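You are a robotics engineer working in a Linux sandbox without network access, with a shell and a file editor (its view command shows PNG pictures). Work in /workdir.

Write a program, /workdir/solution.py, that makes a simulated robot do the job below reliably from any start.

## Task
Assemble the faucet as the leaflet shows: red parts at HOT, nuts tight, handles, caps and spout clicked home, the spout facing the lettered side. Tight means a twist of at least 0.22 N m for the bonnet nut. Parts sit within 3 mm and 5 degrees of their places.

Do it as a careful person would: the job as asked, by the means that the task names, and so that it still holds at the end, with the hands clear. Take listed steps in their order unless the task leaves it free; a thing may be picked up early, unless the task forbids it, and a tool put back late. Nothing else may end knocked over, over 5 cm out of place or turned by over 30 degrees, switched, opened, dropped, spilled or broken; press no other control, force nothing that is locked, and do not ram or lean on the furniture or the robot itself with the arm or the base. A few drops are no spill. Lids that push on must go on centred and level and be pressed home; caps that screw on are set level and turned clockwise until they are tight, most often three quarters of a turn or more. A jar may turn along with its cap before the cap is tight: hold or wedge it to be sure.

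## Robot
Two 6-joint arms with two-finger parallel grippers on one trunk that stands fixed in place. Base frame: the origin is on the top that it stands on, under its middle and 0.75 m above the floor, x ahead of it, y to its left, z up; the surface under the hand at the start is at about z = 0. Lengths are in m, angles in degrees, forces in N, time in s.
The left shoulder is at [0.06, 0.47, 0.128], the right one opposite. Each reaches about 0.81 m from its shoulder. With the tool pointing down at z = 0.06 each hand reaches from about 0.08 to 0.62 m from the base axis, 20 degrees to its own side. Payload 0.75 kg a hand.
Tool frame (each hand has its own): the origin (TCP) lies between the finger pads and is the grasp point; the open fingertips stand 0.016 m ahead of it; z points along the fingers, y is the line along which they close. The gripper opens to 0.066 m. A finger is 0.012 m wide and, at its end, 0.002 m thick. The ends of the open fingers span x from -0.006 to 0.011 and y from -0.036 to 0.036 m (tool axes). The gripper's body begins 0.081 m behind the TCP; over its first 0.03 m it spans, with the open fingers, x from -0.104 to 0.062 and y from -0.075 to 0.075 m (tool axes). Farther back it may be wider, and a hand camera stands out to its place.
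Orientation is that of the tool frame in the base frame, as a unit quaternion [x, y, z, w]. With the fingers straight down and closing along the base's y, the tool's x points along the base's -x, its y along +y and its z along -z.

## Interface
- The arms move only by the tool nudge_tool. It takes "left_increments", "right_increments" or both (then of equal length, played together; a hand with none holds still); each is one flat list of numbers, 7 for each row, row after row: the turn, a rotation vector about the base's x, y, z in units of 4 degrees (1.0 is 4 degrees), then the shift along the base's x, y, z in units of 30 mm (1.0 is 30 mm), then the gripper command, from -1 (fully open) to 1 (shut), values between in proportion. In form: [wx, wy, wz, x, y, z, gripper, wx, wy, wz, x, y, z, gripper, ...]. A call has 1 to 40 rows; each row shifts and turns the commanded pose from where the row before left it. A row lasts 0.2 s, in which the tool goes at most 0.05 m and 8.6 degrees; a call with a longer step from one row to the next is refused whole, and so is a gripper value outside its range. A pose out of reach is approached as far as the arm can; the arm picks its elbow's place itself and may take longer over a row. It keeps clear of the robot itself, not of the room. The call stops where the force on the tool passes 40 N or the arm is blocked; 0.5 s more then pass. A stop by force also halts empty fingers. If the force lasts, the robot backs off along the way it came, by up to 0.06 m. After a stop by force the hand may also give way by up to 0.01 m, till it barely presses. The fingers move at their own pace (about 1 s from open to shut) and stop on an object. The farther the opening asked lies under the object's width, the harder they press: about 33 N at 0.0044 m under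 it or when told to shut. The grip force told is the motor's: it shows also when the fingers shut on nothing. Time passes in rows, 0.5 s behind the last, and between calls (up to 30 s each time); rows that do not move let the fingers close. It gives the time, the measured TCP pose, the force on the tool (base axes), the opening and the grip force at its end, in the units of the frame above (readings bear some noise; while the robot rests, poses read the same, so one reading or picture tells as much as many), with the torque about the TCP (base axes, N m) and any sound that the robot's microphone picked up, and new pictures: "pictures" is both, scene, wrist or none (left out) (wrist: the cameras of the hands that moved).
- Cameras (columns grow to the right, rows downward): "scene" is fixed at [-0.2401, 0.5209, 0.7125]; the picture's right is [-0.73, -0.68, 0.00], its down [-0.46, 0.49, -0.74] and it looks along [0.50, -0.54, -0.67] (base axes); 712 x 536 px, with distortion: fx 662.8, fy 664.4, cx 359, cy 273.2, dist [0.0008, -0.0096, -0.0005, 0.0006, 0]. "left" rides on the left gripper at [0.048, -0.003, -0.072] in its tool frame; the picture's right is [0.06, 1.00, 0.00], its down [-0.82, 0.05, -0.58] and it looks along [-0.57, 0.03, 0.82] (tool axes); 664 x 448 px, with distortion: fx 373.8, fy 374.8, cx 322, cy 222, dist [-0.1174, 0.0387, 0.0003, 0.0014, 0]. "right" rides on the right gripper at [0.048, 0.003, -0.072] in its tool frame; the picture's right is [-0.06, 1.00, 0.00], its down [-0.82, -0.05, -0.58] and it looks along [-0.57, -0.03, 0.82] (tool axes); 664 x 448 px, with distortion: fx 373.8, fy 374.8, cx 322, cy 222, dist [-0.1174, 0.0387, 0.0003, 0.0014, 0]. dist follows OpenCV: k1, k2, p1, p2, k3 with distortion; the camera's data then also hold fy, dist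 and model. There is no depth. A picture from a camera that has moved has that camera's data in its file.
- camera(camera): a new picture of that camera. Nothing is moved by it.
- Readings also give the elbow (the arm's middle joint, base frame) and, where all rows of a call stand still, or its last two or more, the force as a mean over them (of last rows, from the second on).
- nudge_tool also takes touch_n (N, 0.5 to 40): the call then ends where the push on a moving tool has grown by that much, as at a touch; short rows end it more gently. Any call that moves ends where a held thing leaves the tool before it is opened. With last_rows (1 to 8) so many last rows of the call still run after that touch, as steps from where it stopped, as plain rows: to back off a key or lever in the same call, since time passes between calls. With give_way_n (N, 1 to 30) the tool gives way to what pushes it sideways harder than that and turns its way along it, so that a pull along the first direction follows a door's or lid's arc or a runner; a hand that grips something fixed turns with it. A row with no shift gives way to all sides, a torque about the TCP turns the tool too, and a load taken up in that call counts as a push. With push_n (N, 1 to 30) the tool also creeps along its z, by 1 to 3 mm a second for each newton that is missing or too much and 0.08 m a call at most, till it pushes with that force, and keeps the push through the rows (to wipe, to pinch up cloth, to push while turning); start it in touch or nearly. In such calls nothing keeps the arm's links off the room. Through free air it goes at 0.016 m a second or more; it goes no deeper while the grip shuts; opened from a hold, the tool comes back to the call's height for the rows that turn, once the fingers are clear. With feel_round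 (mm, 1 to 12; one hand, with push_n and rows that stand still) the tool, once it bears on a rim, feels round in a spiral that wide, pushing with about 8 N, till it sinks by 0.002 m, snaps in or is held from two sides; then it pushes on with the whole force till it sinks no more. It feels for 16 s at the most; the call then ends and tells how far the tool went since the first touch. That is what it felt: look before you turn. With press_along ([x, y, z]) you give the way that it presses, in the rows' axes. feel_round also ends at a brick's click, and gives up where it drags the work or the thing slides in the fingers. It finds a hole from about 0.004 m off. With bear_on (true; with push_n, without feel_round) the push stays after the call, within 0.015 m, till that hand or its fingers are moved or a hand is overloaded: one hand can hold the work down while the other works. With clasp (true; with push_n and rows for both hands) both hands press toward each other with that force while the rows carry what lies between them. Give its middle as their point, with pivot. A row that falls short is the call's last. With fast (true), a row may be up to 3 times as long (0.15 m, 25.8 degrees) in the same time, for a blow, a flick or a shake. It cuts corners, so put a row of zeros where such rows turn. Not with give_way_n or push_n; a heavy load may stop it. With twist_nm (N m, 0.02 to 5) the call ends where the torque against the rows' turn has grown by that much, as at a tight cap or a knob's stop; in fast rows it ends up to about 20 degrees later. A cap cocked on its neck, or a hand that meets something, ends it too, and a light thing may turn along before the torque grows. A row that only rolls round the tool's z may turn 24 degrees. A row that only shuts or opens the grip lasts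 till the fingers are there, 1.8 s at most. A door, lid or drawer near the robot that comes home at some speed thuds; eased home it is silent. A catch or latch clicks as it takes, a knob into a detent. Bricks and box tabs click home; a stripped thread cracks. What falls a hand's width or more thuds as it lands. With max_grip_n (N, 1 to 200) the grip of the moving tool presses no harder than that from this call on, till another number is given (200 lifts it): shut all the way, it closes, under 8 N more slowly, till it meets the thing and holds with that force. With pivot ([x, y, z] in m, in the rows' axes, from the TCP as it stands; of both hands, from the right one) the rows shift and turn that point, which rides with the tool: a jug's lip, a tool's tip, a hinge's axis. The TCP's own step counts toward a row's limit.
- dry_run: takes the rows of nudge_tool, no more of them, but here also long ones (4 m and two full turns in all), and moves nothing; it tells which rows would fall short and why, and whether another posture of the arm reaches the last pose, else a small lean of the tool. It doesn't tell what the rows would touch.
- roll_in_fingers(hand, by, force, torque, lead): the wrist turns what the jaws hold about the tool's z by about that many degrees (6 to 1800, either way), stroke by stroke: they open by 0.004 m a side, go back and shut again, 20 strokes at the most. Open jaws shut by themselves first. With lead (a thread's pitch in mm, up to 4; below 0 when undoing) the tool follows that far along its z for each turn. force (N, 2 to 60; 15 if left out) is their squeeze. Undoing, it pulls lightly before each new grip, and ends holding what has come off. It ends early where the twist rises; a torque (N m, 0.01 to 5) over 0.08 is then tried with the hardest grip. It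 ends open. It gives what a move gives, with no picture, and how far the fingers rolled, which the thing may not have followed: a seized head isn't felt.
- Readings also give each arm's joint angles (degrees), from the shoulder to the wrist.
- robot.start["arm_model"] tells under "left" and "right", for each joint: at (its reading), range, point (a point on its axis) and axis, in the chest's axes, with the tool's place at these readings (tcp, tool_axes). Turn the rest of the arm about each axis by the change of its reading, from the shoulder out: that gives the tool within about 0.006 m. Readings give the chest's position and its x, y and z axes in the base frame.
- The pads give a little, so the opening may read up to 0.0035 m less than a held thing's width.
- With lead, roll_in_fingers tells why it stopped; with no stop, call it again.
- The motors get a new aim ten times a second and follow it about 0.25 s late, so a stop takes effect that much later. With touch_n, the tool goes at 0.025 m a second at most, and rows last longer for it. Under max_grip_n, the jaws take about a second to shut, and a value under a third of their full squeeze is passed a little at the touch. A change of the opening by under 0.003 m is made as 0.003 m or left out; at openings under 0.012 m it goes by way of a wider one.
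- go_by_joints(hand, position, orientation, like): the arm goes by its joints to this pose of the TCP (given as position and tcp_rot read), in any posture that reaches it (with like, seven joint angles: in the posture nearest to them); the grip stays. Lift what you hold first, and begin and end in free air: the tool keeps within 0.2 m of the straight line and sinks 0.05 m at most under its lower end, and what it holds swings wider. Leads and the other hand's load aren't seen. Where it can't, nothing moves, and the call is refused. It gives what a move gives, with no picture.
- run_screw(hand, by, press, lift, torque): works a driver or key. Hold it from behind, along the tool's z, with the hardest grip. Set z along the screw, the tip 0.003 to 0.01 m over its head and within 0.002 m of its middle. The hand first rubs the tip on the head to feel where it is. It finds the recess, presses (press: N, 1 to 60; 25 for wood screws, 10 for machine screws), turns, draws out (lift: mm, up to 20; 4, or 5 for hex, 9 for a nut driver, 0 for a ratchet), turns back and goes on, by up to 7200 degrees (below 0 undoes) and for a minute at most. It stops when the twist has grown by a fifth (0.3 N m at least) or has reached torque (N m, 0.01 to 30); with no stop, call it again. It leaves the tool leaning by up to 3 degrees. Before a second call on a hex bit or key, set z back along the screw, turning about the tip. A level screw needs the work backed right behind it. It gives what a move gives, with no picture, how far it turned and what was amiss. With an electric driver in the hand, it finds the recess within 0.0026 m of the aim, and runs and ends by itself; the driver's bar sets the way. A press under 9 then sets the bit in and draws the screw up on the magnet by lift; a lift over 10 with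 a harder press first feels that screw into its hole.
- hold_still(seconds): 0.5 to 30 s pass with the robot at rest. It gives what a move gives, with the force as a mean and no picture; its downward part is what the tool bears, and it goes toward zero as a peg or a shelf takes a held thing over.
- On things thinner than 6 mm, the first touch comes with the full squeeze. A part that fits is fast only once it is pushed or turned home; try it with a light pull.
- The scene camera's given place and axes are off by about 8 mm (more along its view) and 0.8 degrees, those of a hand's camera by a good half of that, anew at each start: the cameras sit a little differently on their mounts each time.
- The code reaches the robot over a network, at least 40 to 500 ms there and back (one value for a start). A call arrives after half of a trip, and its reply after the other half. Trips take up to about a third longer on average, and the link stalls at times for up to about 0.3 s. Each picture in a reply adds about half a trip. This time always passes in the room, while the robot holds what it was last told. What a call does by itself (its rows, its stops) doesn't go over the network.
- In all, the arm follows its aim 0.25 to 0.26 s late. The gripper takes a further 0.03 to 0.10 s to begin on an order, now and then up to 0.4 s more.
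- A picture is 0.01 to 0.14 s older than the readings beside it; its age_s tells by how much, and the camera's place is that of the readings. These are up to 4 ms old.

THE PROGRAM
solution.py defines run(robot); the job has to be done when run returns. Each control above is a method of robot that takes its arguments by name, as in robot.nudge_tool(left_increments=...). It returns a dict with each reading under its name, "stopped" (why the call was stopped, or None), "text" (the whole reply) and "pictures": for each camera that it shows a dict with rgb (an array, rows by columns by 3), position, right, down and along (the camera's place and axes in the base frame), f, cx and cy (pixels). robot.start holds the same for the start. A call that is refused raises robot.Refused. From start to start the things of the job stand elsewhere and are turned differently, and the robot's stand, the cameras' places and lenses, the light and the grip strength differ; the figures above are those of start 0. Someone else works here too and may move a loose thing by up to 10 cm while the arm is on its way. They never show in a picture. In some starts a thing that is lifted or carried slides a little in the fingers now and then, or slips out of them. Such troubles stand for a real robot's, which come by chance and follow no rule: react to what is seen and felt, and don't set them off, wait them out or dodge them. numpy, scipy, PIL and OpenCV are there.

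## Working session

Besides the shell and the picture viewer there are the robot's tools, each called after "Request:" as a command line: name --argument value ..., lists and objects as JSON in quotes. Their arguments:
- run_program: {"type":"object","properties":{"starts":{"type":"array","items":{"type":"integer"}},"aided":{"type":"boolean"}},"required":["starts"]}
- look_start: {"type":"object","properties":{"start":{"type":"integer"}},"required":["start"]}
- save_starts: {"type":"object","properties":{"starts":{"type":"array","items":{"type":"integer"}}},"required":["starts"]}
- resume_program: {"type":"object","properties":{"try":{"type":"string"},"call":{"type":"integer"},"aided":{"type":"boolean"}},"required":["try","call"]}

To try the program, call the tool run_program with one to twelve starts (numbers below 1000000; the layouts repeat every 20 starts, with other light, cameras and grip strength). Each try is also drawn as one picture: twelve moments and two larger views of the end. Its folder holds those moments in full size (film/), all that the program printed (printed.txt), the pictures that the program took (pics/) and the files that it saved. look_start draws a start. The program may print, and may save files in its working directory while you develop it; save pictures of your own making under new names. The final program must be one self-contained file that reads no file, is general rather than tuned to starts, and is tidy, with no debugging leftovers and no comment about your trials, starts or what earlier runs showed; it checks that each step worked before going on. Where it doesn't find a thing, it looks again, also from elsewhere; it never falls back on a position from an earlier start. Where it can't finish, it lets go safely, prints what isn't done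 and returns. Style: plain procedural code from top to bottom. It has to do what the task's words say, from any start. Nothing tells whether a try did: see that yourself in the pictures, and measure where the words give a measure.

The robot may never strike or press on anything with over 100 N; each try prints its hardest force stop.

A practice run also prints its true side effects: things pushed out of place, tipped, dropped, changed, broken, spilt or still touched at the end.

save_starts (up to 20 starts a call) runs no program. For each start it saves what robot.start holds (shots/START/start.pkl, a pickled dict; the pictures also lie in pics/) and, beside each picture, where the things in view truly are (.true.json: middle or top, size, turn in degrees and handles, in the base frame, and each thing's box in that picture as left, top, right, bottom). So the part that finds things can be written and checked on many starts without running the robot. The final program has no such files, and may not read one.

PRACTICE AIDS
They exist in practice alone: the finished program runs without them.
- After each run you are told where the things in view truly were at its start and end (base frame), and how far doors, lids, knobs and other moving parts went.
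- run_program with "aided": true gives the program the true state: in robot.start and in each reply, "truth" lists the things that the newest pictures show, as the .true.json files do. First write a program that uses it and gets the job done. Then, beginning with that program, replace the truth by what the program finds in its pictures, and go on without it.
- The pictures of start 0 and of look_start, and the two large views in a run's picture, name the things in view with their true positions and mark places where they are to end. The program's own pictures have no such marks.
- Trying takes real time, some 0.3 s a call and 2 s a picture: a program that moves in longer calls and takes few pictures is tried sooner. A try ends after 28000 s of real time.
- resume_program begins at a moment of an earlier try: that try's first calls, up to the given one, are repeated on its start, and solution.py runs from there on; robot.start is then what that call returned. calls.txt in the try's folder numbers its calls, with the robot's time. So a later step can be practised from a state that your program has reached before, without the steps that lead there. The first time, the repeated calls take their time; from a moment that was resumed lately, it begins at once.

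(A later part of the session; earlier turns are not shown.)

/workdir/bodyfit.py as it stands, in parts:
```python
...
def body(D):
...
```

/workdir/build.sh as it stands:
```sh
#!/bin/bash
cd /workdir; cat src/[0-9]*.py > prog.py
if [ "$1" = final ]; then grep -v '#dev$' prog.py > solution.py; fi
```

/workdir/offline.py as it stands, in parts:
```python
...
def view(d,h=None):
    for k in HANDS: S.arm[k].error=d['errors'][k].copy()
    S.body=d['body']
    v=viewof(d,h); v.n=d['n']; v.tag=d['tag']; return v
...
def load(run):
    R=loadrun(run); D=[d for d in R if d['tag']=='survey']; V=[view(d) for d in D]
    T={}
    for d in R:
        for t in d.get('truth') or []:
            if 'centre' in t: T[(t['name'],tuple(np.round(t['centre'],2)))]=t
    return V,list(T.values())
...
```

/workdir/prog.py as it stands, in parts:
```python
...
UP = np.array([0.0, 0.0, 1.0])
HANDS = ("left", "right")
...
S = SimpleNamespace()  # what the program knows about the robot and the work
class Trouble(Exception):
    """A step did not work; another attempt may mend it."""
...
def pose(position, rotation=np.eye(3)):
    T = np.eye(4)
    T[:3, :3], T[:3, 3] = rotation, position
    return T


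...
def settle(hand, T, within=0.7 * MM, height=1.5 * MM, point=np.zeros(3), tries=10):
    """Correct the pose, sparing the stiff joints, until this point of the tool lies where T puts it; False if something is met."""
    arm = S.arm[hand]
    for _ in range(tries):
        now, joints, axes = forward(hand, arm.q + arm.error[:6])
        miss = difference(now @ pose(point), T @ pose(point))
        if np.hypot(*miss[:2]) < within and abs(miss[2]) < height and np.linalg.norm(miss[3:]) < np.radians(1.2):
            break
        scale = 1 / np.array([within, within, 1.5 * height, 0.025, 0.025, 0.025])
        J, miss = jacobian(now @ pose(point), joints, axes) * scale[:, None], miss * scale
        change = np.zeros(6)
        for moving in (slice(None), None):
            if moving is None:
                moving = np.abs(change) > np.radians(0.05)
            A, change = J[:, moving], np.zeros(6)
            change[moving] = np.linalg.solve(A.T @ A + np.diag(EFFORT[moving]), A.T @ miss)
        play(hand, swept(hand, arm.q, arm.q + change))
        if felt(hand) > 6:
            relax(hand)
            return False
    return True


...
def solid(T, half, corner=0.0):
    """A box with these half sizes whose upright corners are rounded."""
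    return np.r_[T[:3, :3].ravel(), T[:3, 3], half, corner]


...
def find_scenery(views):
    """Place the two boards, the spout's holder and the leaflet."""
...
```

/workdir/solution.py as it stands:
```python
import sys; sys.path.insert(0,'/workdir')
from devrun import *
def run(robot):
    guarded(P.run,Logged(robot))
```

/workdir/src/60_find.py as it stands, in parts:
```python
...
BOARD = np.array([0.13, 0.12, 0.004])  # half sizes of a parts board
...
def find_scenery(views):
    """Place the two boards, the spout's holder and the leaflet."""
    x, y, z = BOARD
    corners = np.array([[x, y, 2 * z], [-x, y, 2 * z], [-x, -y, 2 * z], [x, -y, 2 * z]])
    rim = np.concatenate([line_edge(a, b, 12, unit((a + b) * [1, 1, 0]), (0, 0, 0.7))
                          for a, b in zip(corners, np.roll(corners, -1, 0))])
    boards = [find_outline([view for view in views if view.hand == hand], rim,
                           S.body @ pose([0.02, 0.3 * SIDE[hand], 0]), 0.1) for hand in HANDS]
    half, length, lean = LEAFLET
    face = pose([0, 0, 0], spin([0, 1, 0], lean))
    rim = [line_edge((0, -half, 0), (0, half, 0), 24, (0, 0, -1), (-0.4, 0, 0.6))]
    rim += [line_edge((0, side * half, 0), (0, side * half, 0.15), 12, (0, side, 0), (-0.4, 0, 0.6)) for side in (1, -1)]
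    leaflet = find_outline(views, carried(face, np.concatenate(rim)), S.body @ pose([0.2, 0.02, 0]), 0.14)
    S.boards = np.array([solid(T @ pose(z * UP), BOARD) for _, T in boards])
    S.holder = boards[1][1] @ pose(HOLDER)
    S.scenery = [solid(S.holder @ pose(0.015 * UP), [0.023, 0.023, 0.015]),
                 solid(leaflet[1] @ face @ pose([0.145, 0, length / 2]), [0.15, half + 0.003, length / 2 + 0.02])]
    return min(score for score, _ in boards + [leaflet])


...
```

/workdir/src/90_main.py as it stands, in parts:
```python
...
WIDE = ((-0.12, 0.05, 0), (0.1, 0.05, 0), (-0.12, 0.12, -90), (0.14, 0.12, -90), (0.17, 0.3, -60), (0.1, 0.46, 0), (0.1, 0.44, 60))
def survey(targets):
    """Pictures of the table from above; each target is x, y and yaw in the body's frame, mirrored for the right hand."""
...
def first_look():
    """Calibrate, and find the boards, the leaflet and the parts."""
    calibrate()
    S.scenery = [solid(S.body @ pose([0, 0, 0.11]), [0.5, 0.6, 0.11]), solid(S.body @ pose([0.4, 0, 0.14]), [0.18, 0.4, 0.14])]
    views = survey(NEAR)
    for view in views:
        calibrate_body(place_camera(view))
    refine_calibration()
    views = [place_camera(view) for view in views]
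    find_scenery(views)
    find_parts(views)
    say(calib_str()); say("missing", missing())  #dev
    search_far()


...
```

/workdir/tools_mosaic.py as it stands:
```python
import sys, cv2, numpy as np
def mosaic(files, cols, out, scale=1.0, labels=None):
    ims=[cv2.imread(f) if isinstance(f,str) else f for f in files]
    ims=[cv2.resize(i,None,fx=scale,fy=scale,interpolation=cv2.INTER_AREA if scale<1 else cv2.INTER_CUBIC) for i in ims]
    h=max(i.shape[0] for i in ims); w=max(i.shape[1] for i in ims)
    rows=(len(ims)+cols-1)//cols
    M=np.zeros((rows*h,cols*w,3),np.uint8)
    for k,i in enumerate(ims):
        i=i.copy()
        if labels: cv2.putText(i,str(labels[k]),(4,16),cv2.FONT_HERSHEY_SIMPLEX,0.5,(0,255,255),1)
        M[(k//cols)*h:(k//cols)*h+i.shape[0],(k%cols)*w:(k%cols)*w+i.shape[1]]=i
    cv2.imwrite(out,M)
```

```bash
cd /workdir; cat > tmp/t.py <<'E'
import sys,re,os,json; sys.path.insert(0,'/workdir')
from offline import *
for run in sorted(os.listdir('runs')):
    if not re.match(r'03[89]_',run): continue
    c=pickle.load(open(f'runs/{run}/ck_found.pkl','rb')); n=c['n']; vars(S).update(c['state'])
    err={h:S.arm[h].error.copy() for h in HANDS}; body=S.body.copy()
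    fs=[f for f in sorted(os.listdir(f'runs/{run}/rec')) if int(f[:4])<=n][-12:]
    V=[]
    for f in fs:
        d=pickle.load(open(f'runs/{run}/rec/{f}','rb')); d['errors']=err; d['body']=body; V.append(view(d))
    sc=[]
    orig=P.find_outline
    def fo(*a):
        r=orig(*a); sc.append(round(r[0],2)); return r
    P.find_outline=fo
    try: P.find_scenery(V)
    except Exception as e: print(e)
    P.find_outline=orig
    print(run,[v.hand[0] for v in V].count('l'),sc,flush=True)
E
time python3 - < tmp/t.py
```

```text
038_start120 6 [np.float64(0.63), np.float64(0.74), np.float64(0.66)]
038_start121 6 [np.float64(0.75), np.float64(0.75), np.float64(0.74)]
038_start122 6 [np.float64(0.76), np.float64(0.74), np.float64(0.69)]
038_start123 6 [np.float64(0.71), np.float64(0.79), np.float64(0.73)]
038_start124 6 [np.float64(0.78), np.float64(0.7), np.float64(0.69)]
038_start125 6 [np.float64(0.65), np.float64(0.75), np.float64(0.74)]
038_start126 6 [np.float64(0.73), np.float64(0.69), np.float64(0.69)]
038_start127 6 [np.float64(0.73), np.float64(0.79), np.float64(0.7)]
038_start128 6 [np.float64(0.82), np.float64(0.69), np.float64(0.68)]
038_start129 6 [np.float64(0.64), np.float64(0.63), np.float64(0.67)]
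038_start130 6 [np.float64(0.74), np.float64(0.71), np.float64(0.69)]
038_start131 6 [np.float64(0.66), np.float64(0.79), np.float64(0.73)]
039_start132 6 [np.float64(0.65), np.float64(0.73), np.float64(0.7)]
039_start133 6 [np.float64(0.8), np.float64(0.75), np.float64(0.71)]
039_start134 6 [np.float64(0.67), np.float64(0.7), np.float64(0.71)]
039_start135 6 [np.float64(0.71), np.float64(0.73), np.float64(0.7)]
039_start136 6 [np.float64(0.64), np.float64(0.76), np.float64(0.76)]
039_start137 6 [np.float64(0.74), np.float64(0.77), np.float64(0.71)]
039_start138 6 [np.float64(0.69), np.float64(0.7), np.float64(0.66)]
039_start139 6 [np.float64(0.68), np.float64(0.74), np.float64(0.66)]
039_start144 6 [np.float64(0.79), np.float64(0.73), np.float64(0.69)]
039_start147 6 [np.float64(0.74), np.float64(0.77), np.float64(0.69)]
039_start149 6 [np.float64(0.64), np.float64(0.69), np.float64(0.68)]
039_start150 6 [np.float64(0.72), np.float64(0.69), np.float64(0.68)]
real	1m8.853s
user	1m8.529s
sys	0m0.370s
```

```bash
cd /workdir && python3 - <<'E'
p='src/60_find.py'; s=open(p).read()
s=s.replace('''    """Place the two boards, the spout's holder and the leaflet."""''','''    """Place the two boards, the spout's holder and the leaflet; whether the views show them."""''')
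s=s.replace('''    S.boards = np.array([solid(T @ pose(z * UP), BOARD) for _, T in boards])
''','''    if min(score for score, _ in boards + [leaflet]) < 0.35:
        return False
    S.boards = np.array([solid(T @ pose(z * UP), BOARD) for _, T in boards])
''')
s=s.replace('''    return min(score for score, _ in boards + [leaflet])
''','''    return True
''')
open(p,'w').write(s)
p='src/90_main.py'; s=open(p).read()
s=s.replace('''    find_scenery(views)
''','''    if not find_scenery(views) and not find_scenery(views + survey(WIDE)):
        raise Trouble("the boards and the leaflet are not to be seen")
''')
open(p,'w').write(s)
E
./build.sh final && cp -r src bak/c13 && cp solution.py bak/final2.py && python3 -m pyflakes solution.py 2>&1 | head; grep -n -E "say\(|shot\(|#dev|checkpoint|open\(" solution.py; tail -22 solution.py; wc solution.py; awk 'length>135' solution.py | wc -l
```

```text
python3.13: No module named pyflakes
        S.arm[hand].opening = OPEN if S.arm[hand].held is None else 0.0
        park(hand)


def undone():
    """The steps of the leaflet that are still to be done."""
    done = [(part.kind, part.colour, part.boss) for part in S.parts if part.done]
    return [step for step in STEPS if step not in done]


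def run(robot):
    begin(robot)
    trouble = insist(first_look)
    for _ in range(2 * len(STEPS)):
        if undone() and trouble is None:
            trouble = insist(note_table) or insist(mount, *undone()[0])
    if undone():
        if insist(recover) is not None:
            attempt(release)
        print("Stopped, because %s." % (trouble or "parts keep coming loose"))
        print("Not done: %s." % ", ".join("%s (%s)" % (kind, boss) for kind, _, boss in undone()))
    insist(clear_away)
  2279  15336 111534 solution.py
5
```

Request:
run_program --starts '[200,201,202,203,204,205,206,207,208,209,210,211]'

```text
start 200: the program ran to its end; ended at 1662 s after 878 calls; force stops 0; side effects: none; picture: runs/040_start200/film.png
truly, at the start (base frame, m): faucet body middle [0.26, -0.02, 0.04], turned -90.0 degrees; hot valve middle [0.354, 0.219, 0.035], turned -69.0 degrees; bell cover middle [0.415, 0.171, 0.026], turned -165.0 degrees; cold valve middle [0.185, 0.178, 0.035], turned 103.0 degrees; bell cover middle [0.158, 0.317, 0.024], turned -9.0 degrees; spout sleeve middle [0.206, -0.391, 0.02], turned -84.0 degrees; bonnet nut middle [0.279, 0.159, 0.016], turned 32.0 degrees; cross handle middle [0.268, -0.214, 0.021], turned 102.0 degrees; hot index cap middle [0.174, -0.305, 0.015], turned -168.0 degrees; bonnet nut middle [0.285, 0.235, 0.016], turned -23.0 degrees; cross handle middle [0.319, -0.381, 0.021], turned -112.0 degrees; cold index cap middle [0.15, -0.238, 0.007], turned 45.0 degrees; gooseneck spout middle [0.388, -0.277, 0.104], turned 1.0 degrees; faucet valve board middle [0.295, 0.27, 0.004], turned -90.0 degrees; faucet leaflet middle [0.564, -0.023, 0.133], turned -90.0 degrees; faucet trim board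 middle [0.298, -0.304, 0.015], turned -89.0 degrees
truly, at the end (base frame, m): faucet body middle [0.261, -0.021, 0.04], turned -89.0 degrees; bell cover middle [0.259, 0.08, 0.074], turned -120.0 degrees; bell cover middle [0.263, -0.123, 0.074], turned 97.0 degrees; spout sleeve middle [0.261, -0.022, 0.068], turned 155.0 degrees; cross handle middle [0.259, 0.08, 0.109], turned -90.0 degrees; hot index cap middle [0.259, 0.08, 0.125], turned 110.0 degrees; cross handle middle [0.263, -0.123, 0.109], turned 90.0 degrees; cold index cap middle [0.263, -0.123, 0.125], turned 64.0 degrees; gooseneck spout middle [0.215, -0.023, 0.155], turned -88.0 degrees; faucet trim board middle [0.298, -0.304, 0.015], turned -89.0 degrees; faucet valve board middle [0.295, 0.27, 0.004], turned -90.0 degrees; checked towel middle [0.591, 0.454, 0.019], its own corners [[0.552, 0.556, 0.001], [0.499, 0.461, 0.001], [0.669, 0.401, 0.01], [0.672, 0.435, 0.001]], 22% lying open; salt mill middle [0.64, -0.55, 0.09], turned -90.0 degrees

start 201: the program ran to its end; ended at 1616 s after 959 calls; force stops 0; side effects: none; picture: runs/040_start201/film.png
truly, at the start (base frame, m): faucet body middle [0.31, -0.07, 0.04], turned -90.0 degrees; hot valve middle [0.453, 0.306, 0.035], turned 9.0 degrees; bell cover middle [0.47, 0.237, 0.026], turned -138.0 degrees; cold valve middle [0.422, 0.052, 0.01], turned 2.0 degrees; bell cover middle [0.269, 0.139, 0.026], turned -176.0 degrees; spout sleeve middle [0.224, -0.45, 0.02], turned -1.0 degrees; bonnet nut middle [0.365, 0.204, 0.016], turned -24.0 degrees; cross handle middle [0.361, -0.294, 0.021], turned -97.0 degrees; hot index cap middle [0.231, -0.378, 0.015], turned -86.0 degrees; bonnet nut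 middle [0.321, 0.289, 0.016], turned -7.0 degrees; cross handle middle [0.327, -0.44, 0.021], turned 83.0 degrees; cold index cap middle [0.277, -0.278, 0.015], turned -97.0 degrees; gooseneck spout middle [0.444, -0.35, 0.104], turned -7.0 degrees; faucet valve board middle [0.345, 0.224, 0.004], turned -90.0 degrees; faucet trim board middle [0.352, -0.363, 0.015], turned -97.0 degrees; faucet leaflet middle [0.621, -0.035, 0.133], turned -91.0 degrees
truly, at the end (base frame, m): faucet body middle [0.304, -0.069, 0.04], turned -89.0 degrees; bell cover middle [0.304, 0.033, 0.074], turned 177.0 degrees; bell cover middle [0.305, -0.171, 0.074], turned 76.0 degrees; spout sleeve middle [0.305, -0.069, 0.068], turned -79.0 degrees; cross handle middle [0.305, -0.17, 0.109], turned -94.0 degrees; hot index cap middle [0.303, 0.033, 0.125], turned 45.0 degrees; cross handle middle [0.303, 0.033, 0.109], turned 90.0 degrees; cold index cap middle [0.305, -0.17, 0.125], turned -108.0 degrees; gooseneck spout middle [0.258, -0.069, 0.155], turned -90.0 degrees; faucet trim board middle [0.35, -0.364, 0.015], turned -97.0 degrees; faucet valve board middle [0.345, 0.223, 0.004], turned -90.0 degrees; checked towel middle [0.641, 0.404, 0.019], its own corners [[0.602, 0.506, 0.001], [0.548, 0.411, 0.001], [0.719, 0.351, 0.01], [0.722, 0.385, 0.001]], 22% lying open

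start 202: the program ran to its end; ended at 1746 s after 930 calls; force stops 0; side effects: none; picture: runs/040_start202/film.png
truly, at the start (base frame, m): faucet body middle [0.31, -0.07, 0.04], turned -90.0 degrees; hot valve middle [0.425, 0.242, 0.035], turned -157.0 degrees; bell cover middle [0.221, 0.191, 0.026], turned -163.0 degrees; cold valve middle [0.362, 0.225, 0.035], turned 146.0 degrees; bell cover middle [0.256, 0.281, 0.026], turned 7.0 degrees; spout sleeve middle [0.221, -0.33, 0.017], turned 49.0 degrees; bonnet nut middle [0.355, 0.128, 0.016], turned -19.0 degrees; cross handle middle [0.351, -0.303, 0.021], turned 174.0 degrees; hot index cap middle [0.277, -0.334, 0.015], turned -92.0 degrees; bonnet nut middle [0.328, 0.297, 0.016], turned 18.0 degrees; cross handle middle [0.362, -0.438, 0.021], turned -45.0 degrees; cold index cap middle [0.238, -0.252, 0.015], turned 41.0 degrees; gooseneck spout middle [0.452, -0.331, 0.104], turned -2.0 degrees; faucet valve board middle [0.344, 0.229, 0.004], turned -83.0 degrees; faucet leaflet middle [0.617, -0.045, 0.133], turned -91.0 degrees; faucet trim board middle [0.362, -0.352, 0.015], turned -92.0 degrees
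truly, at the end (base frame, m): faucet body middle [0.314, -0.078, 0.04], turned -87.0 degrees; bell cover middle [0.309, 0.024, 0.074], turned -127.0 degrees; bell cover middle [0.318, -0.18, 0.074], turned -75.0 degrees; spout sleeve middle [0.315, -0.078, 0.068], turned -34.0 degrees; cross handle middle [0.309, 0.024, 0.109], turned -178.0 degrees; hot index cap middle [0.309, 0.024, 0.125], turned -97.0 degrees; cross handle middle [0.319, -0.179, 0.109], turned 95.0 degrees; cold index cap middle [0.319, -0.179, 0.125], turned -26.0 degrees; gooseneck spout middle [0.268, -0.079, 0.155], turned -88.0 degrees; faucet trim board middle [0.361, -0.353, 0.015], turned -92.0 degrees; faucet valve board middle [0.344, 0.229, 0.004], turned -83.0 degrees; checked towel middle [0.641, 0.404, 0.019], its own corners [[0.602, 0.506, 0.001], [0.548, 0.411, 0.001], [0.719, 0.351, 0.01], [0.722, 0.385, 0.001]], 22% lying open

start 203: the program ran to its end; ended at 2016 s after 1103 calls; force stops 0; side effects: none; picture: runs/040_start203/film.png
truly, at the start (base frame, m): faucet body middle [0.31, -0.07, 0.04], turned -90.0 degrees; hot valve middle [0.502, 0.258, 0.01], turned -85.0 degrees; bell cover middle [0.284, 0.311, 0.026], turned 87.0 degrees; cold valve middle [0.282, 0.113, 0.035], turned 105.0 degrees; bell cover middle [0.433, 0.12, 0.026], turned -78.0 degrees; spout sleeve middle [0.3, -0.475, 0.02], turned -70.0 degrees; bonnet nut middle [0.346, 0.121, 0.016], turned 141.0 degrees; cross handle middle [0.335, -0.302, 0.021], turned 116.0 degrees; hot index cap middle [0.198, -0.341, 0.007], turned -135.0 degrees; bonnet nut middle [0.332, 0.235, 0.016], turned -85.0 degrees; cross handle middle [0.354, -0.407, 0.021], turned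 2.0 degrees; cold index cap middle [0.196, -0.246, 0.007], turned -136.0 degrees; gooseneck spout middle [0.448, -0.333, 0.104], turned 0.0 degrees; faucet valve board middle [0.332, 0.23, 0.004], turned -85.0 degrees; faucet trim board middle [0.358, -0.357, 0.015], turned -90.0 degrees; faucet leaflet middle [0.625, -0.048, 0.133], turned -92.0 degrees
truly, at the end (base frame, m): faucet body middle [0.309, -0.07, 0.04], turned -90.0 degrees; bell cover middle [0.31, 0.032, 0.074], turned 10.0 degrees; cold valve middle [0.309, -0.171, 0.083], turned 5.0 degrees; bell cover middle [0.31, -0.171, 0.074], turned 160.0 degrees; spout sleeve middle [0.309, -0.07, 0.068], turned -1.0 degrees; cross handle middle [0.31, 0.032, 0.109], turned 89.0 degrees; hot index cap middle [0.31, 0.032, 0.125], turned 151.0 degrees; cross handle middle [0.309, -0.172, 0.109], turned 90.0 degrees; cold index cap middle [0.309, -0.172, 0.125], turned -138.0 degrees; gooseneck spout middle [0.263, -0.069, 0.155], turned -92.0 degrees; faucet trim board middle [0.357, -0.358, 0.015], turned -90.0 degrees; faucet valve board middle [0.332, 0.23, 0.004], turned -85.0 degrees; checked towel middle [0.641, 0.404, 0.019], its own corners [[0.602, 0.506, 0.001], [0.548, 0.411, 0.001], [0.719, 0.351, 0.01], [0.722, 0.385, 0.001]], 22% lying open

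start 204: the program ran to its end; ended at 2511 s after 1430 calls; force stops 0; side effects: none; picture: runs/040_start204/film.png
truly, at the start (base frame, m): faucet body middle [0.324, -0.067, 0.04], turned -84.0 degrees; hot valve middle [0.365, 0.147, 0.035], turned 60.0 degrees; bell cover middle [0.43, 0.15, 0.026], turned -90.0 degrees; cold valve middle [0.466, 0.209, 0.035], turned -62.0 degrees; bell cover middle [0.408, 0.22, 0.026], turned -166.0 degrees; spout sleeve middle [0.219, -0.385, 0.018], turned 110.0 degrees; bonnet nut middle [0.312, 0.228, 0.016], turned 49.0 degrees; cross handle middle [0.311, -0.302, 0.021], turned -12.0 degrees; hot index cap middle [0.273, -0.382, 0.015], turned -83.0 degrees; bonnet nut middle [0.297, 0.32, 0.016], turned -74.0 degrees; cross handle middle [0.382, -0.387, 0.021], turned 79.0 degrees; cold index cap middle [0.213, -0.327, 0.011], turned -101.0 degrees; gooseneck spout middle [0.446, -0.352, 0.104], turned 7.0 degrees; faucet valve board middle [0.345, 0.22, 0.004], turned -90.0 degrees; faucet leaflet middle [0.615, -0.07, 0.133], turned -90.0 degrees; faucet trim board middle [0.36, -0.387, 0.015], turned -83.0 degrees
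truly, at the end (base frame, m): faucet body middle [0.322, -0.068, 0.04], turned -85.0 degrees; bell cover middle [0.313, 0.033, 0.074], turned -125.0 degrees; bell cover middle [0.331, -0.169, 0.074], turned 45.0 degrees; spout sleeve middle [0.322, -0.068, 0.068], turned 42.0 degrees; cross handle middle [0.332, -0.169, 0.109], turned 96.0 degrees; hot index cap middle [0.313, 0.034, 0.125], turned -112.0 degrees; cross handle middle [0.313, 0.034, 0.109], turned 95.0 degrees; cold index cap middle [0.332, -0.169, 0.125], turned -164.0 degrees; gooseneck spout middle [0.276, -0.072, 0.155], turned -84.0 degrees; faucet trim board middle [0.359, -0.387, 0.015], turned -83.0 degrees; faucet valve board middle [0.345, 0.22, 0.004], turned -90.0 degrees; checked towel middle [0.64, 0.403, 0.019], its own corners [[0.6, 0.505, 0.001], [0.549, 0.408, 0.002], [0.719, 0.351, 0.01], [0.722, 0.385, 0.001]], 22% lying open; faucet leaflet middle [0.615, -0.07, 0.133], turned -90.0 degrees

start 205: the program ran to its end; ended at 1885 s after 999 calls; force stops 0; side effects: none; picture: runs/040_start205/film.png
truly, at the start (base frame, m): faucet body middle [0.275, -0.112, 0.04], turned -96.0 degrees; hot valve middle [0.243, 0.173, 0.035], turned -20.0 degrees; cold valve middle [0.371, 0.074, 0.035], turned 42.0 degrees; bell cover middle [0.412, 0.156, 0.026], turned -178.0 degrees; spout sleeve middle [0.225, -0.532, 0.02], turned 3.0 degrees; bonnet nut middle [0.317, 0.199, 0.016], turned -42.0 degrees; cross handle middle [0.28, -0.355, 0.021], turned 162.0 degrees; hot index cap middle [0.199, -0.411, 0.015], turned -5.0 degrees; bonnet nut middle [0.23, 0.256, 0.016], turned 49.0 degrees; cross handle middle [0.296, -0.439, 0.021], turned -91.0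 degrees; cold index cap middle [0.199, -0.359, 0.015], turned -128.0 degrees; gooseneck spout middle [0.387, -0.391, 0.104], turned -1.0 degrees; faucet valve board middle [0.285, 0.188, 0.004], turned -96.0 degrees; faucet leaflet middle [0.559, 0.004, 0.133], turned -87.0 degrees; faucet trim board middle [0.296, -0.414, 0.015], turned -91.0 degrees
truly, at the end (base frame, m): faucet body middle [0.274, -0.116, 0.04], turned -96.0 degrees; bell cover middle [0.284, -0.015, 0.074], turned 67.0 degrees; bell cover middle [0.263, -0.218, 0.074], turned -64.0 degrees; spout sleeve middle [0.275, -0.116, 0.068], turned 73.0 degrees; cross handle middle [0.285, -0.015, 0.109], turned 173.0 degrees; hot index cap middle [0.285, -0.015, 0.125], turned 145.0 degrees; cross handle middle [0.264, -0.218, 0.109], turned -96.0 degrees; cold index cap middle [0.264, -0.218, 0.125], turned -179.0 degrees; gooseneck spout middle [0.228, -0.112, 0.155], turned -96.0 degrees; faucet trim board middle [0.296, -0.414, 0.015], turned -91.0 degrees; faucet valve board middle [0.286, 0.188, 0.004], turned -96.0 degrees; checked towel middle [0.591, 0.354, 0.019], its own corners [[0.552, 0.456, 0.001], [0.498, 0.361, 0.001], [0.669, 0.301, 0.009], [0.67, 0.336, 0.001]], 22% lying open

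start 206: the program ran to its end; ended at 1669 s after 910 calls; force stops 0; side effects: none; picture: runs/040_start206/film.png
truly, at the start (base frame, m): faucet body middle [0.321, 0.036, 0.04], turned -89.0 degrees; hot valve middle [0.329, 0.414, 0.035], turned 99.0 degrees; bell cover middle [0.439, 0.446, 0.026], turned -114.0 degrees; cold valve middle [0.416, 0.331, 0.035], turned -164.0 degrees; bell cover middle [0.245, 0.389, 0.026], turned -49.0 degrees; spout sleeve middle [0.289, -0.39, 0.02], turned 112.0 degrees; bonnet nut middle [0.309, 0.236, 0.016], turned 91.0 degrees; cross handle middle [0.356, -0.216, 0.021], turned -93.0 degrees; hot index cap middle [0.196, -0.225, 0.007], turned -20.0 degrees; bonnet nut middle [0.333, 0.291, 0.016], turned 83.0 degrees; cross handle middle [0.352, -0.311, 0.021], turned -93.0 degrees; cold index cap middle [0.284, -0.206, 0.015], turned 131.0 degrees; gooseneck spout middle [0.444, -0.266, 0.104], turned -3.0 degrees; faucet valve board middle [0.344, 0.33, 0.004], turned -88.0 degrees; faucet trim board middle [0.353, -0.286, 0.015], turned -93.0 degrees; faucet leaflet middle [0.601, 0.031, 0.133], turned -90.0 degrees
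truly, at the end (base frame, m): faucet body middle [0.318, 0.034, 0.04], turned -89.0 degrees; bell cover middle [0.317, 0.135, 0.074], turned 155.0 degrees; cold valve middle [0.318, -0.068, 0.083], turned -162.0 degrees; bell cover middle [0.319, -0.068, 0.074], turned -13.0 degrees; spout sleeve middle [0.318, 0.034, 0.068], turned -155.0 degrees; cross handle middle [0.317, 0.135, 0.109], turned 91.0 degrees; hot index cap middle [0.317, 0.135, 0.125], turned 159.0 degrees; cross handle middle [0.319, -0.068, 0.109], turned 0.0 degrees; gooseneck spout middle [0.384, -0.037, 0.043], turned 162.0 degrees; faucet valve board middle [0.344, 0.331, 0.004], turned -88.0 degrees; faucet trim board middle [0.352, -0.286, 0.015], turned -93.0 degrees
Stopped, because the right arm cannot place the spout as it holds it.
Not done: spout (middle).

start 207: the program ran to its end; ended at 2620 s after 1106 calls; force stops 0; side effects: none; picture: runs/040_start207/film.png
truly, at the start (base frame, m): faucet body middle [0.31, 0.03, 0.04], turned -90.0 degrees; hot valve middle [0.254, 0.346, 0.035], turned 33.0 degrees; bell cover middle [0.432, 0.217, 0.026], turned -159.0 degrees; cold valve middle [0.406, 0.287, 0.035], turned -41.0 degrees; bell cover middle [0.339, 0.432, 0.026], turned -82.0 degrees; spout sleeve middle [0.205, -0.375, 0.018], turned 77.0 degrees; bonnet nut middle [0.352, 0.292, 0.016], turned 126.0 degrees; cross handle middle [0.33, -0.19, 0.021], turned 77.0 degrees; hot index cap middle [0.269, -0.232, 0.015], turned 101.0 degrees; bonnet nut middle [0.354, 0.359, 0.016], turned -113.0 degrees; cross handle middle [0.338, -0.292, 0.021], turned -90.0 degrees; cold index cap middle [0.209, -0.161, 0.015], turned 90.0 degrees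; gooseneck spout middle [0.427, -0.242, 0.104], turned 0.0 degrees; faucet valve board middle [0.334, 0.341, 0.004], turned -104.0 degrees; faucet leaflet middle [0.616, 0.129, 0.133], turned -92.0 degrees; faucet trim board middle [0.338, -0.267, 0.015], turned -90.0 degrees
truly, at the end (base frame, m): faucet body middle [0.312, 0.027, 0.04], turned -90.0 degrees; bell cover middle [0.313, -0.075, 0.074], turned 121.0 degrees; cold valve middle [0.313, -0.075, 0.083], turned -117.0 degrees; bell cover middle [0.312, 0.129, 0.074], turned -170.0 degrees; spout sleeve middle [0.312, 0.027, 0.068], turned 47.0 degrees; cross handle middle [0.22, -0.056, 0.014], turned -145.0 degrees; hot index cap middle [0.269, -0.232, 0.015], turned 101.0 degrees; cross handle middle [0.311, 0.129, 0.109], turned 90.0 degrees; cold index cap middle [0.209, -0.161, 0.015], turned 90.0 degrees; gooseneck spout middle [0.427, -0.242, 0.104], turned 0.0 degrees; faucet valve board middle [0.334, 0.341, 0.004], turned -104.0 degrees; faucet trim board middle [0.338, -0.267, 0.015], turned -90.0 degrees; faucet leaflet middle [0.616, 0.129, 0.133], turned -92.0 degrees; salt mill middle [0.69, -0.5, 0.09], turned -90.0 degrees; checked towel middle [0.641, 0.504, 0.019], its own corners [[0.602, 0.606, 0.001], [0.549, 0.511, 0.001], [0.719, 0.451, 0.01], [0.722, 0.485, 0.001]], 22% lying open
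Stopped, because no hand can take the handle as it lies.
Not done: handle (cold), cap (hot), cap (cold), spout (middle).

start 208: the program ran to its end; ended at 1553 s after 880 calls; force stops 0; side effects: none; picture: runs/040_start208/film.png
truly, at the start (base frame, m): faucet body middle [0.31, -0.07, 0.04], turned -90.0 degrees; hot valve middle [0.328, 0.277, 0.035], turned -10.0 degrees; bell cover middle [0.267, 0.263, 0.026], turned 41.0 degrees; cold valve middle [0.415, 0.298, 0.035], turned -112.0 degrees; bell cover middle [0.245, 0.177, 0.026], turned 87.0 degrees; spout sleeve middle [0.23, -0.483, 0.017], turned -177.0 degrees; bonnet nut middle [0.365, 0.129, 0.016], turned 107.0 degrees; cross handle middle [0.299, -0.275, 0.021], turned 148.0 degrees; hot index cap middle [0.275, -0.389, 0.015], turned 95.0 degrees; bonnet nut middle [0.356, 0.201, 0.016], turned 25.0 degrees; cross handle middle [0.365, -0.479, 0.021], turned 12.0 degrees; cold index cap middle [0.232, -0.302, 0.012], turned 83.0 degrees; gooseneck spout middle [0.456, -0.352, 0.104], turned -3.0 degrees; faucet valve board middle [0.345, 0.22, 0.004], turned -90.0 degrees; faucet leaflet middle [0.614, -0.122, 0.133], turned -90.0 degrees; faucet trim board middle [0.365, -0.372, 0.015], turned -93.0 degrees
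truly, at the end (base frame, m): faucet body middle [0.311, -0.075, 0.04], turned -87.0 degrees; bell cover middle [0.315, -0.176, 0.074], turned -57.0 degrees; bell cover middle [0.306, 0.028, 0.074], turned 121.0 degrees; spout sleeve middle [0.311, -0.075, 0.068], turned 109.0 degrees; cross handle middle [0.316, -0.176, 0.109], turned 93.0 degrees; cross handle middle [0.306, 0.027, 0.109], turned 90.0 degrees; cold index cap middle [0.316, -0.176, 0.125], turned -24.0 degrees; gooseneck spout middle [0.265, -0.077, 0.155], turned -87.0 degrees; faucet trim board middle [0.365, -0.372, 0.015], turned -93.0 degrees; faucet valve board middle [0.345, 0.22, 0.004], turned -90.0 degrees; faucet leaflet middle [0.614, -0.122, 0.133], turned -90.0 degrees; checked towel middle [0.641, 0.404, 0.019], its own corners [[0.602, 0.506, 0.001], [0.549, 0.411, 0.001], [0.719, 0.351, 0.01], [0.722, 0.385, 0.001]], 22% lying open

start 209: the program ran to its end; ended at 1984 s after 1060 calls; force stops 0; side effects: none; picture: runs/040_start209/film.png
truly, at the start (base frame, m): faucet body middle [0.31, -0.07, 0.04], turned -90.0 degrees; hot valve middle [0.37, 0.246, 0.035], turned -177.0 degrees; bell cover middle [0.455, 0.123, 0.026], turned 77.0 degrees; cold valve middle [0.392, 0.178, 0.035], turned 152.0 degrees; spout sleeve middle [0.273, -0.458, 0.02], turned -45.0 degrees; bonnet nut middle [0.304, 0.179, 0.016], turned 173.0 degrees; cross handle middle [0.298, -0.275, 0.021], turned -42.0 degrees; hot index cap middle [0.259, -0.343, 0.015], turned -94.0 degrees; bonnet nut middle [0.358, 0.335, 0.016], turned -144.0 degrees; cross handle middle [0.354, -0.443, 0.021], turned 155.0 degrees; cold index cap middle [0.19, -0.251, 0.007],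 turned -168.0 degrees; gooseneck spout middle [0.434, -0.347, 0.104], turned -4.0 degrees; faucet valve board middle [0.345, 0.22, 0.004], turned -90.0 degrees; faucet leaflet middle [0.612, -0.103, 0.133], turned -87.0 degrees; faucet trim board middle [0.343, -0.365, 0.015], turned -94.0 degrees
truly, at the end (base frame, m): faucet body middle [0.309, -0.07, 0.04], turned -91.0 degrees; bell cover middle [0.311, 0.032, 0.074], turned 15.0 degrees; bell cover middle [0.307, -0.173, 0.074], turned -2.0 degrees; spout sleeve middle [0.308, -0.071, 0.068], turned 44.0 degrees; cross handle middle [0.31, 0.031, 0.109], turned -2.0 degrees; hot index cap middle [0.31, 0.031, 0.125], turned -115.0 degrees; cross handle middle [0.307, -0.172, 0.109], turned 88.0 degrees; cold index cap middle [0.307, -0.172, 0.125], turned -167.0 degrees; gooseneck spout middle [0.262, -0.069, 0.155], turned -91.0 degrees; faucet trim board middle [0.342, -0.365, 0.015], turned -94.0 degrees; faucet valve board middle [0.345, 0.22, 0.004], turned -90.0 degrees; checked towel middle [0.641, 0.404, 0.019], its own corners [[0.602, 0.506, 0.001], [0.548, 0.411, 0.001], [0.719, 0.351, 0.01], [0.722, 0.385, 0.001]], 22% lying open; faucet leaflet middle [0.612, -0.103, 0.133], turned -87.0 degrees

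start 210: the program ran to its end; ended at 1502 s after 876 calls; force stops 0; side effects: none; picture: runs/040_start210/film.png
truly, at the start (base frame, m): faucet body middle [0.31, -0.07, 0.04], turned -90.0 degrees; hot valve middle [0.389, 0.213, 0.035], turned -128.0 degrees; bell cover middle [0.29, 0.121, 0.026], turned -79.0 degrees; cold valve middle [0.52, 0.193, 0.01], turned 94.0 degrees; bell cover middle [0.394, 0.301, 0.026], turned 49.0 degrees; bonnet nut middle [0.355, 0.109, 0.016], turned 76.0 degrees; cross handle middle [0.373, -0.283, 0.021], turned -5.0 degrees; hot index cap middle [0.269, -0.379, 0.015], turned -88.0 degrees; bonnet nut middle [0.29, 0.212, 0.016], turned 105.0 degrees; cross handle middle [0.348, -0.472, 0.021], turned 7.0 degrees; cold index cap middle [0.222, -0.281, 0.015], turned 28.0 degrees; gooseneck spout middle [0.439, -0.328, 0.104], turned 2.0 degrees; faucet valve board middle [0.342, 0.208, 0.004], turned -89.0 degrees; faucet leaflet middle [0.602, -0.162, 0.133], turned -89.0 degrees; faucet trim board middle [0.35, -0.356, 0.015], turned -88.0 degrees
truly, at the end (base frame, m): faucet body middle [0.301, -0.084, 0.04], turned -95.0 degrees; bell cover middle [0.309, 0.018, 0.074], turned -123.0 degrees; bell cover middle [0.292, -0.185, 0.074], turned -101.0 degrees; spout sleeve middle [0.302, -0.084, 0.068], turned -115.0 degrees; cross handle middle [0.293, -0.185, 0.109], turned -96.0 degrees; hot index cap middle [0.31, 0.018, 0.125], turned -11.0 degrees; cross handle middle [0.31, 0.018, 0.109], turned 85.0 degrees; cold index cap middle [0.293, -0.185, 0.125], turned 100.0 degrees; gooseneck spout middle [0.255, -0.08, 0.155], turned -95.0 degrees; faucet trim board middle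 [0.35, -0.356, 0.015], turned -88.0 degrees; faucet valve board middle [0.342, 0.208, 0.004], turned -89.0 degrees; faucet leaflet middle [0.602, -0.162, 0.133], turned -89.0 degrees; checked towel middle [0.641, 0.404, 0.019], its own corners [[0.602, 0.506, 0.001], [0.549, 0.411, 0.001], [0.719, 0.351, 0.01], [0.722, 0.385, 0.001]], 22% lying open

start 211: the program ran to its end; ended at 1797 s after 876 calls; force stops 0; side effects: none; picture: runs/040_start211/film.png
truly, at the start (base frame, m): faucet body middle [0.31, -0.12, 0.04], turned -90.0 degrees; hot valve middle [0.338, 0.035, 0.028], turned -156.0 degrees; bell cover middle [0.408, 0.073, 0.026], turned 83.0 degrees; cold valve middle [0.238, 0.243, 0.035], turned 144.0 degrees; bell cover middle [0.239, 0.074, 0.026], turned -145.0 degrees; spout sleeve middle [0.205, -0.528, 0.017], turned 176.0 degrees; bonnet nut middle [0.313, 0.105, 0.016], turned -8.0 degrees; cross handle middle [0.366, -0.36, 0.021], turned 89.0 degrees; hot index cap middle [0.3, -0.416, 0.015], turned 179.0 degrees; bonnet nut middle [0.342, 0.244, 0.016], turned 153.0 degrees; cross handle middle [0.358, -0.483, 0.021], turned -77.0 degrees; cold index cap middle [0.225, -0.335, 0.015], turned 135.0 degrees; gooseneck spout middle [0.435, -0.385, 0.104], turned 0.0 degrees; faucet valve board middle [0.338, 0.174, 0.004], turned -87.0 degrees; faucet leaflet middle [0.614, -0.048, 0.133], turned -91.0 degrees; faucet trim board middle [0.345, -0.41, 0.015], turned -90.0 degrees
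truly, at the end (base frame, m): faucet body middle [0.309, -0.121, 0.04], turned -90.0 degrees; bell cover middle [0.31, -0.223, 0.074], turned 112.0 degrees; bell cover middle [0.308, -0.02, 0.074], turned -140.0 degrees; spout sleeve middle [0.309, -0.121, 0.068], turned 138.0 degrees; cross handle middle [0.309, -0.223, 0.109], turned -1.0 degrees; bonnet nut middle [0.309, -0.223, 0.073], turned -156.0 degrees; cold index cap middle [0.309, -0.223, 0.125], turned 167.0 degrees; gooseneck spout middle [0.262, -0.121, 0.155], turned -90.0 degrees; faucet trim board middle [0.344, -0.41, 0.015], turned -90.0 degrees; faucet valve board middle [0.338, 0.174, 0.004], turned -87.0 degrees; checked towel middle [0.641, 0.354, 0.019], its own corners [[0.602, 0.456, 0.001], [0.548, 0.361, 0.001], [0.719, 0.301, 0.01], [0.722, 0.335, 0.001]], 22% lying open
```

View /workdir/runs/040_start206/film.png

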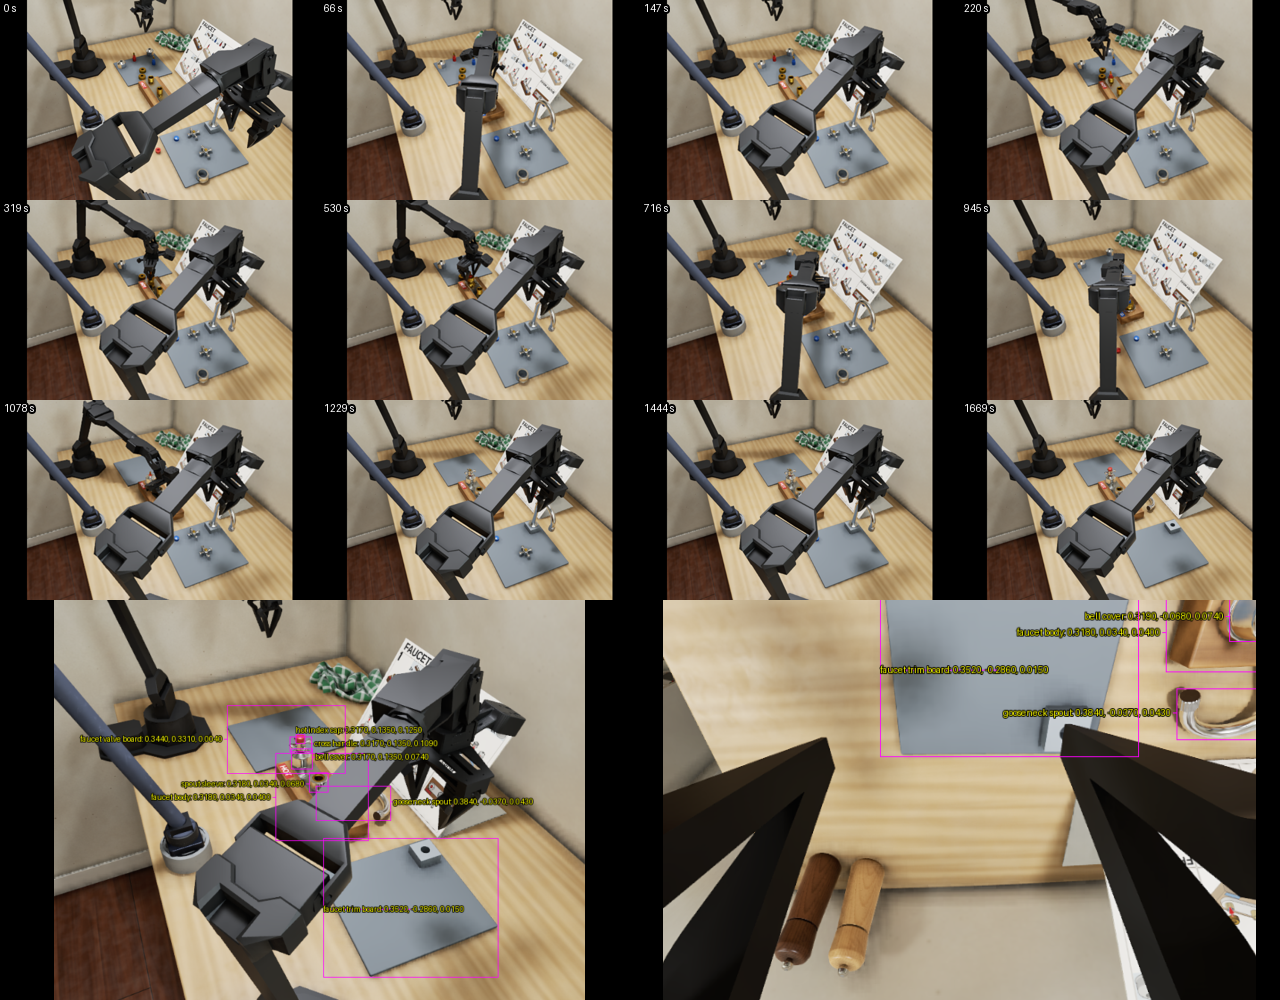

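```bash
cd /workdir; ls runs/040_start206/pics | tail -40 | grep png | tr '\n' ' '; tail -75 runs/040_start206/calls.txt | cut -c1-200
```

```text
855_right.png 857_right.png 868_left.png 870_left.png 876_left.png 878_left.png 902_left.png 904_left.png 906_scene.png 908_right.png 910_right.png 916_right.png 918_right.png 938_right.png 940_right.png 942_scene.png 944_right.png 946_right.png 953_right.png 955_right.png 836 1549.4 s nudge_tool
837 1550.2 s nudge_tool
838 1551.0 s nudge_tool
839 1551.9 s nudge_tool
840 1552.7 s nudge_tool
841 1553.5 s nudge_tool
842 1554.4 s nudge_tool
843 1555.2 s nudge_tool
844 1556.0 s nudge_tool
845 1556.9 s nudge_tool
846 1557.7 s nudge_tool
847 1558.5 s nudge_tool
848 1560.0 s nudge_tool
849 1561.2 s nudge_tool
850 1563.2 s nudge_tool
851 1564.1 s nudge_tool
852 1567.4 s nudge_tool
853 1568.2 s nudge_tool
854 1570.9 s nudge_tool
855 1571.0 s camera
856 1575.0 s nudge_tool
857 1575.9 s nudge_tool
858 1579.4 s nudge_tool
859 1580.2 s nudge_tool
860 1581.4 s nudge_tool
861 1582.9 s nudge_tool
862 1583.7 s nudge_tool
863 1585.3 s nudge_tool
864 1586.7 s nudge_tool
865 1587.5 s nudge_tool
866 1591.5 s nudge_tool
867 1592.3 s nudge_tool
868 1593.8 s nudge_tool
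869 1594.9 s nudge_tool
870 1595.7 s nudge_tool
871 1596.7 s nudge_tool
872 1597.6 s nudge_tool
873 1598.4 s nudge_tool
874 1599.2 s nudge_tool
875 1600.2 s nudge_tool
876 1601.1 s nudge_tool
877 1602.0 s nudge_tool
878 1602.8 s nudge_tool
879 1603.7 s nudge_tool
880 1604.6 s nudge_tool
881 1605.4 s nudge_tool
882 1606.3 s nudge_tool
883 1607.1 s nudge_tool
884 1608.6 s nudge_tool
885 1609.8 s nudge_tool
886 1611.9 s nudge_tool
887 1612.7 s nudge_tool
888 1616.0 s nudge_tool
889 1616.9 s nudge_tool
890 1621.2 s nudge_tool
891 1621.4 s camera
892 1628.3 s nudge_tool
893 1629.2 s nudge_tool
894 1635.2 s nudge_tool
895 1636.0 s nudge_tool
896 1637.5 s nudge_tool
897 1638.3 s nudge_tool
898 1639.5 s nudge_tool
899 1640.4 s nudge_tool
900 1642.0 s nudge_tool
901 1643.3 s nudge_tool
902 1644.1 s nudge_tool
903 1649.5 s nudge_tool
904 1650.3 s nudge_tool
905 1658.1 s nudge_tool
906 1659.9 s nudge_tool
907 1660.8 s nudge_tool
908 1662.6 s nudge_tool
909 1664.0 s nudge_tool
910 1668.5 s nudge_tool
```

```bash
cd /workdir && python3 - <<'E'
import cv2,numpy as np
fs=['944_right','946_right','953_right','955_right']
ims=[cv2.imread(f'runs/040_start206/pics/{f}.png')[::-1,::-1].copy() for f in fs]
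cv2.imwrite('tmp/a.png',np.vstack([np.hstack(ims[:2]),np.hstack(ims[2:])]))
E
cat runs/040_start206/pics/955_right.json; ls runs/040_start206; cat runs/040_start206/printed.txt
```

```text
{"position": [0.2021, -0.0474, 0.2001], "right": [-0.4261, 0.8988, 0.1027], "down": [0.3302, 0.0488, 0.9427], "along": [0.8422, 0.4356, -0.3176], "f": 373.8, "cx": 322.0, "cy": 222.0, "fy": 374.8, "dist": [-0.1174, 0.0387, 0.0003, 0.0014, 0], "model": "radial", "age_s": 0.014}calls.txt
film
film.png
pics
printed.txt
solution.py
Stopped, because the right arm cannot place the spout as it holds it.
Not done: spout (middle).
```

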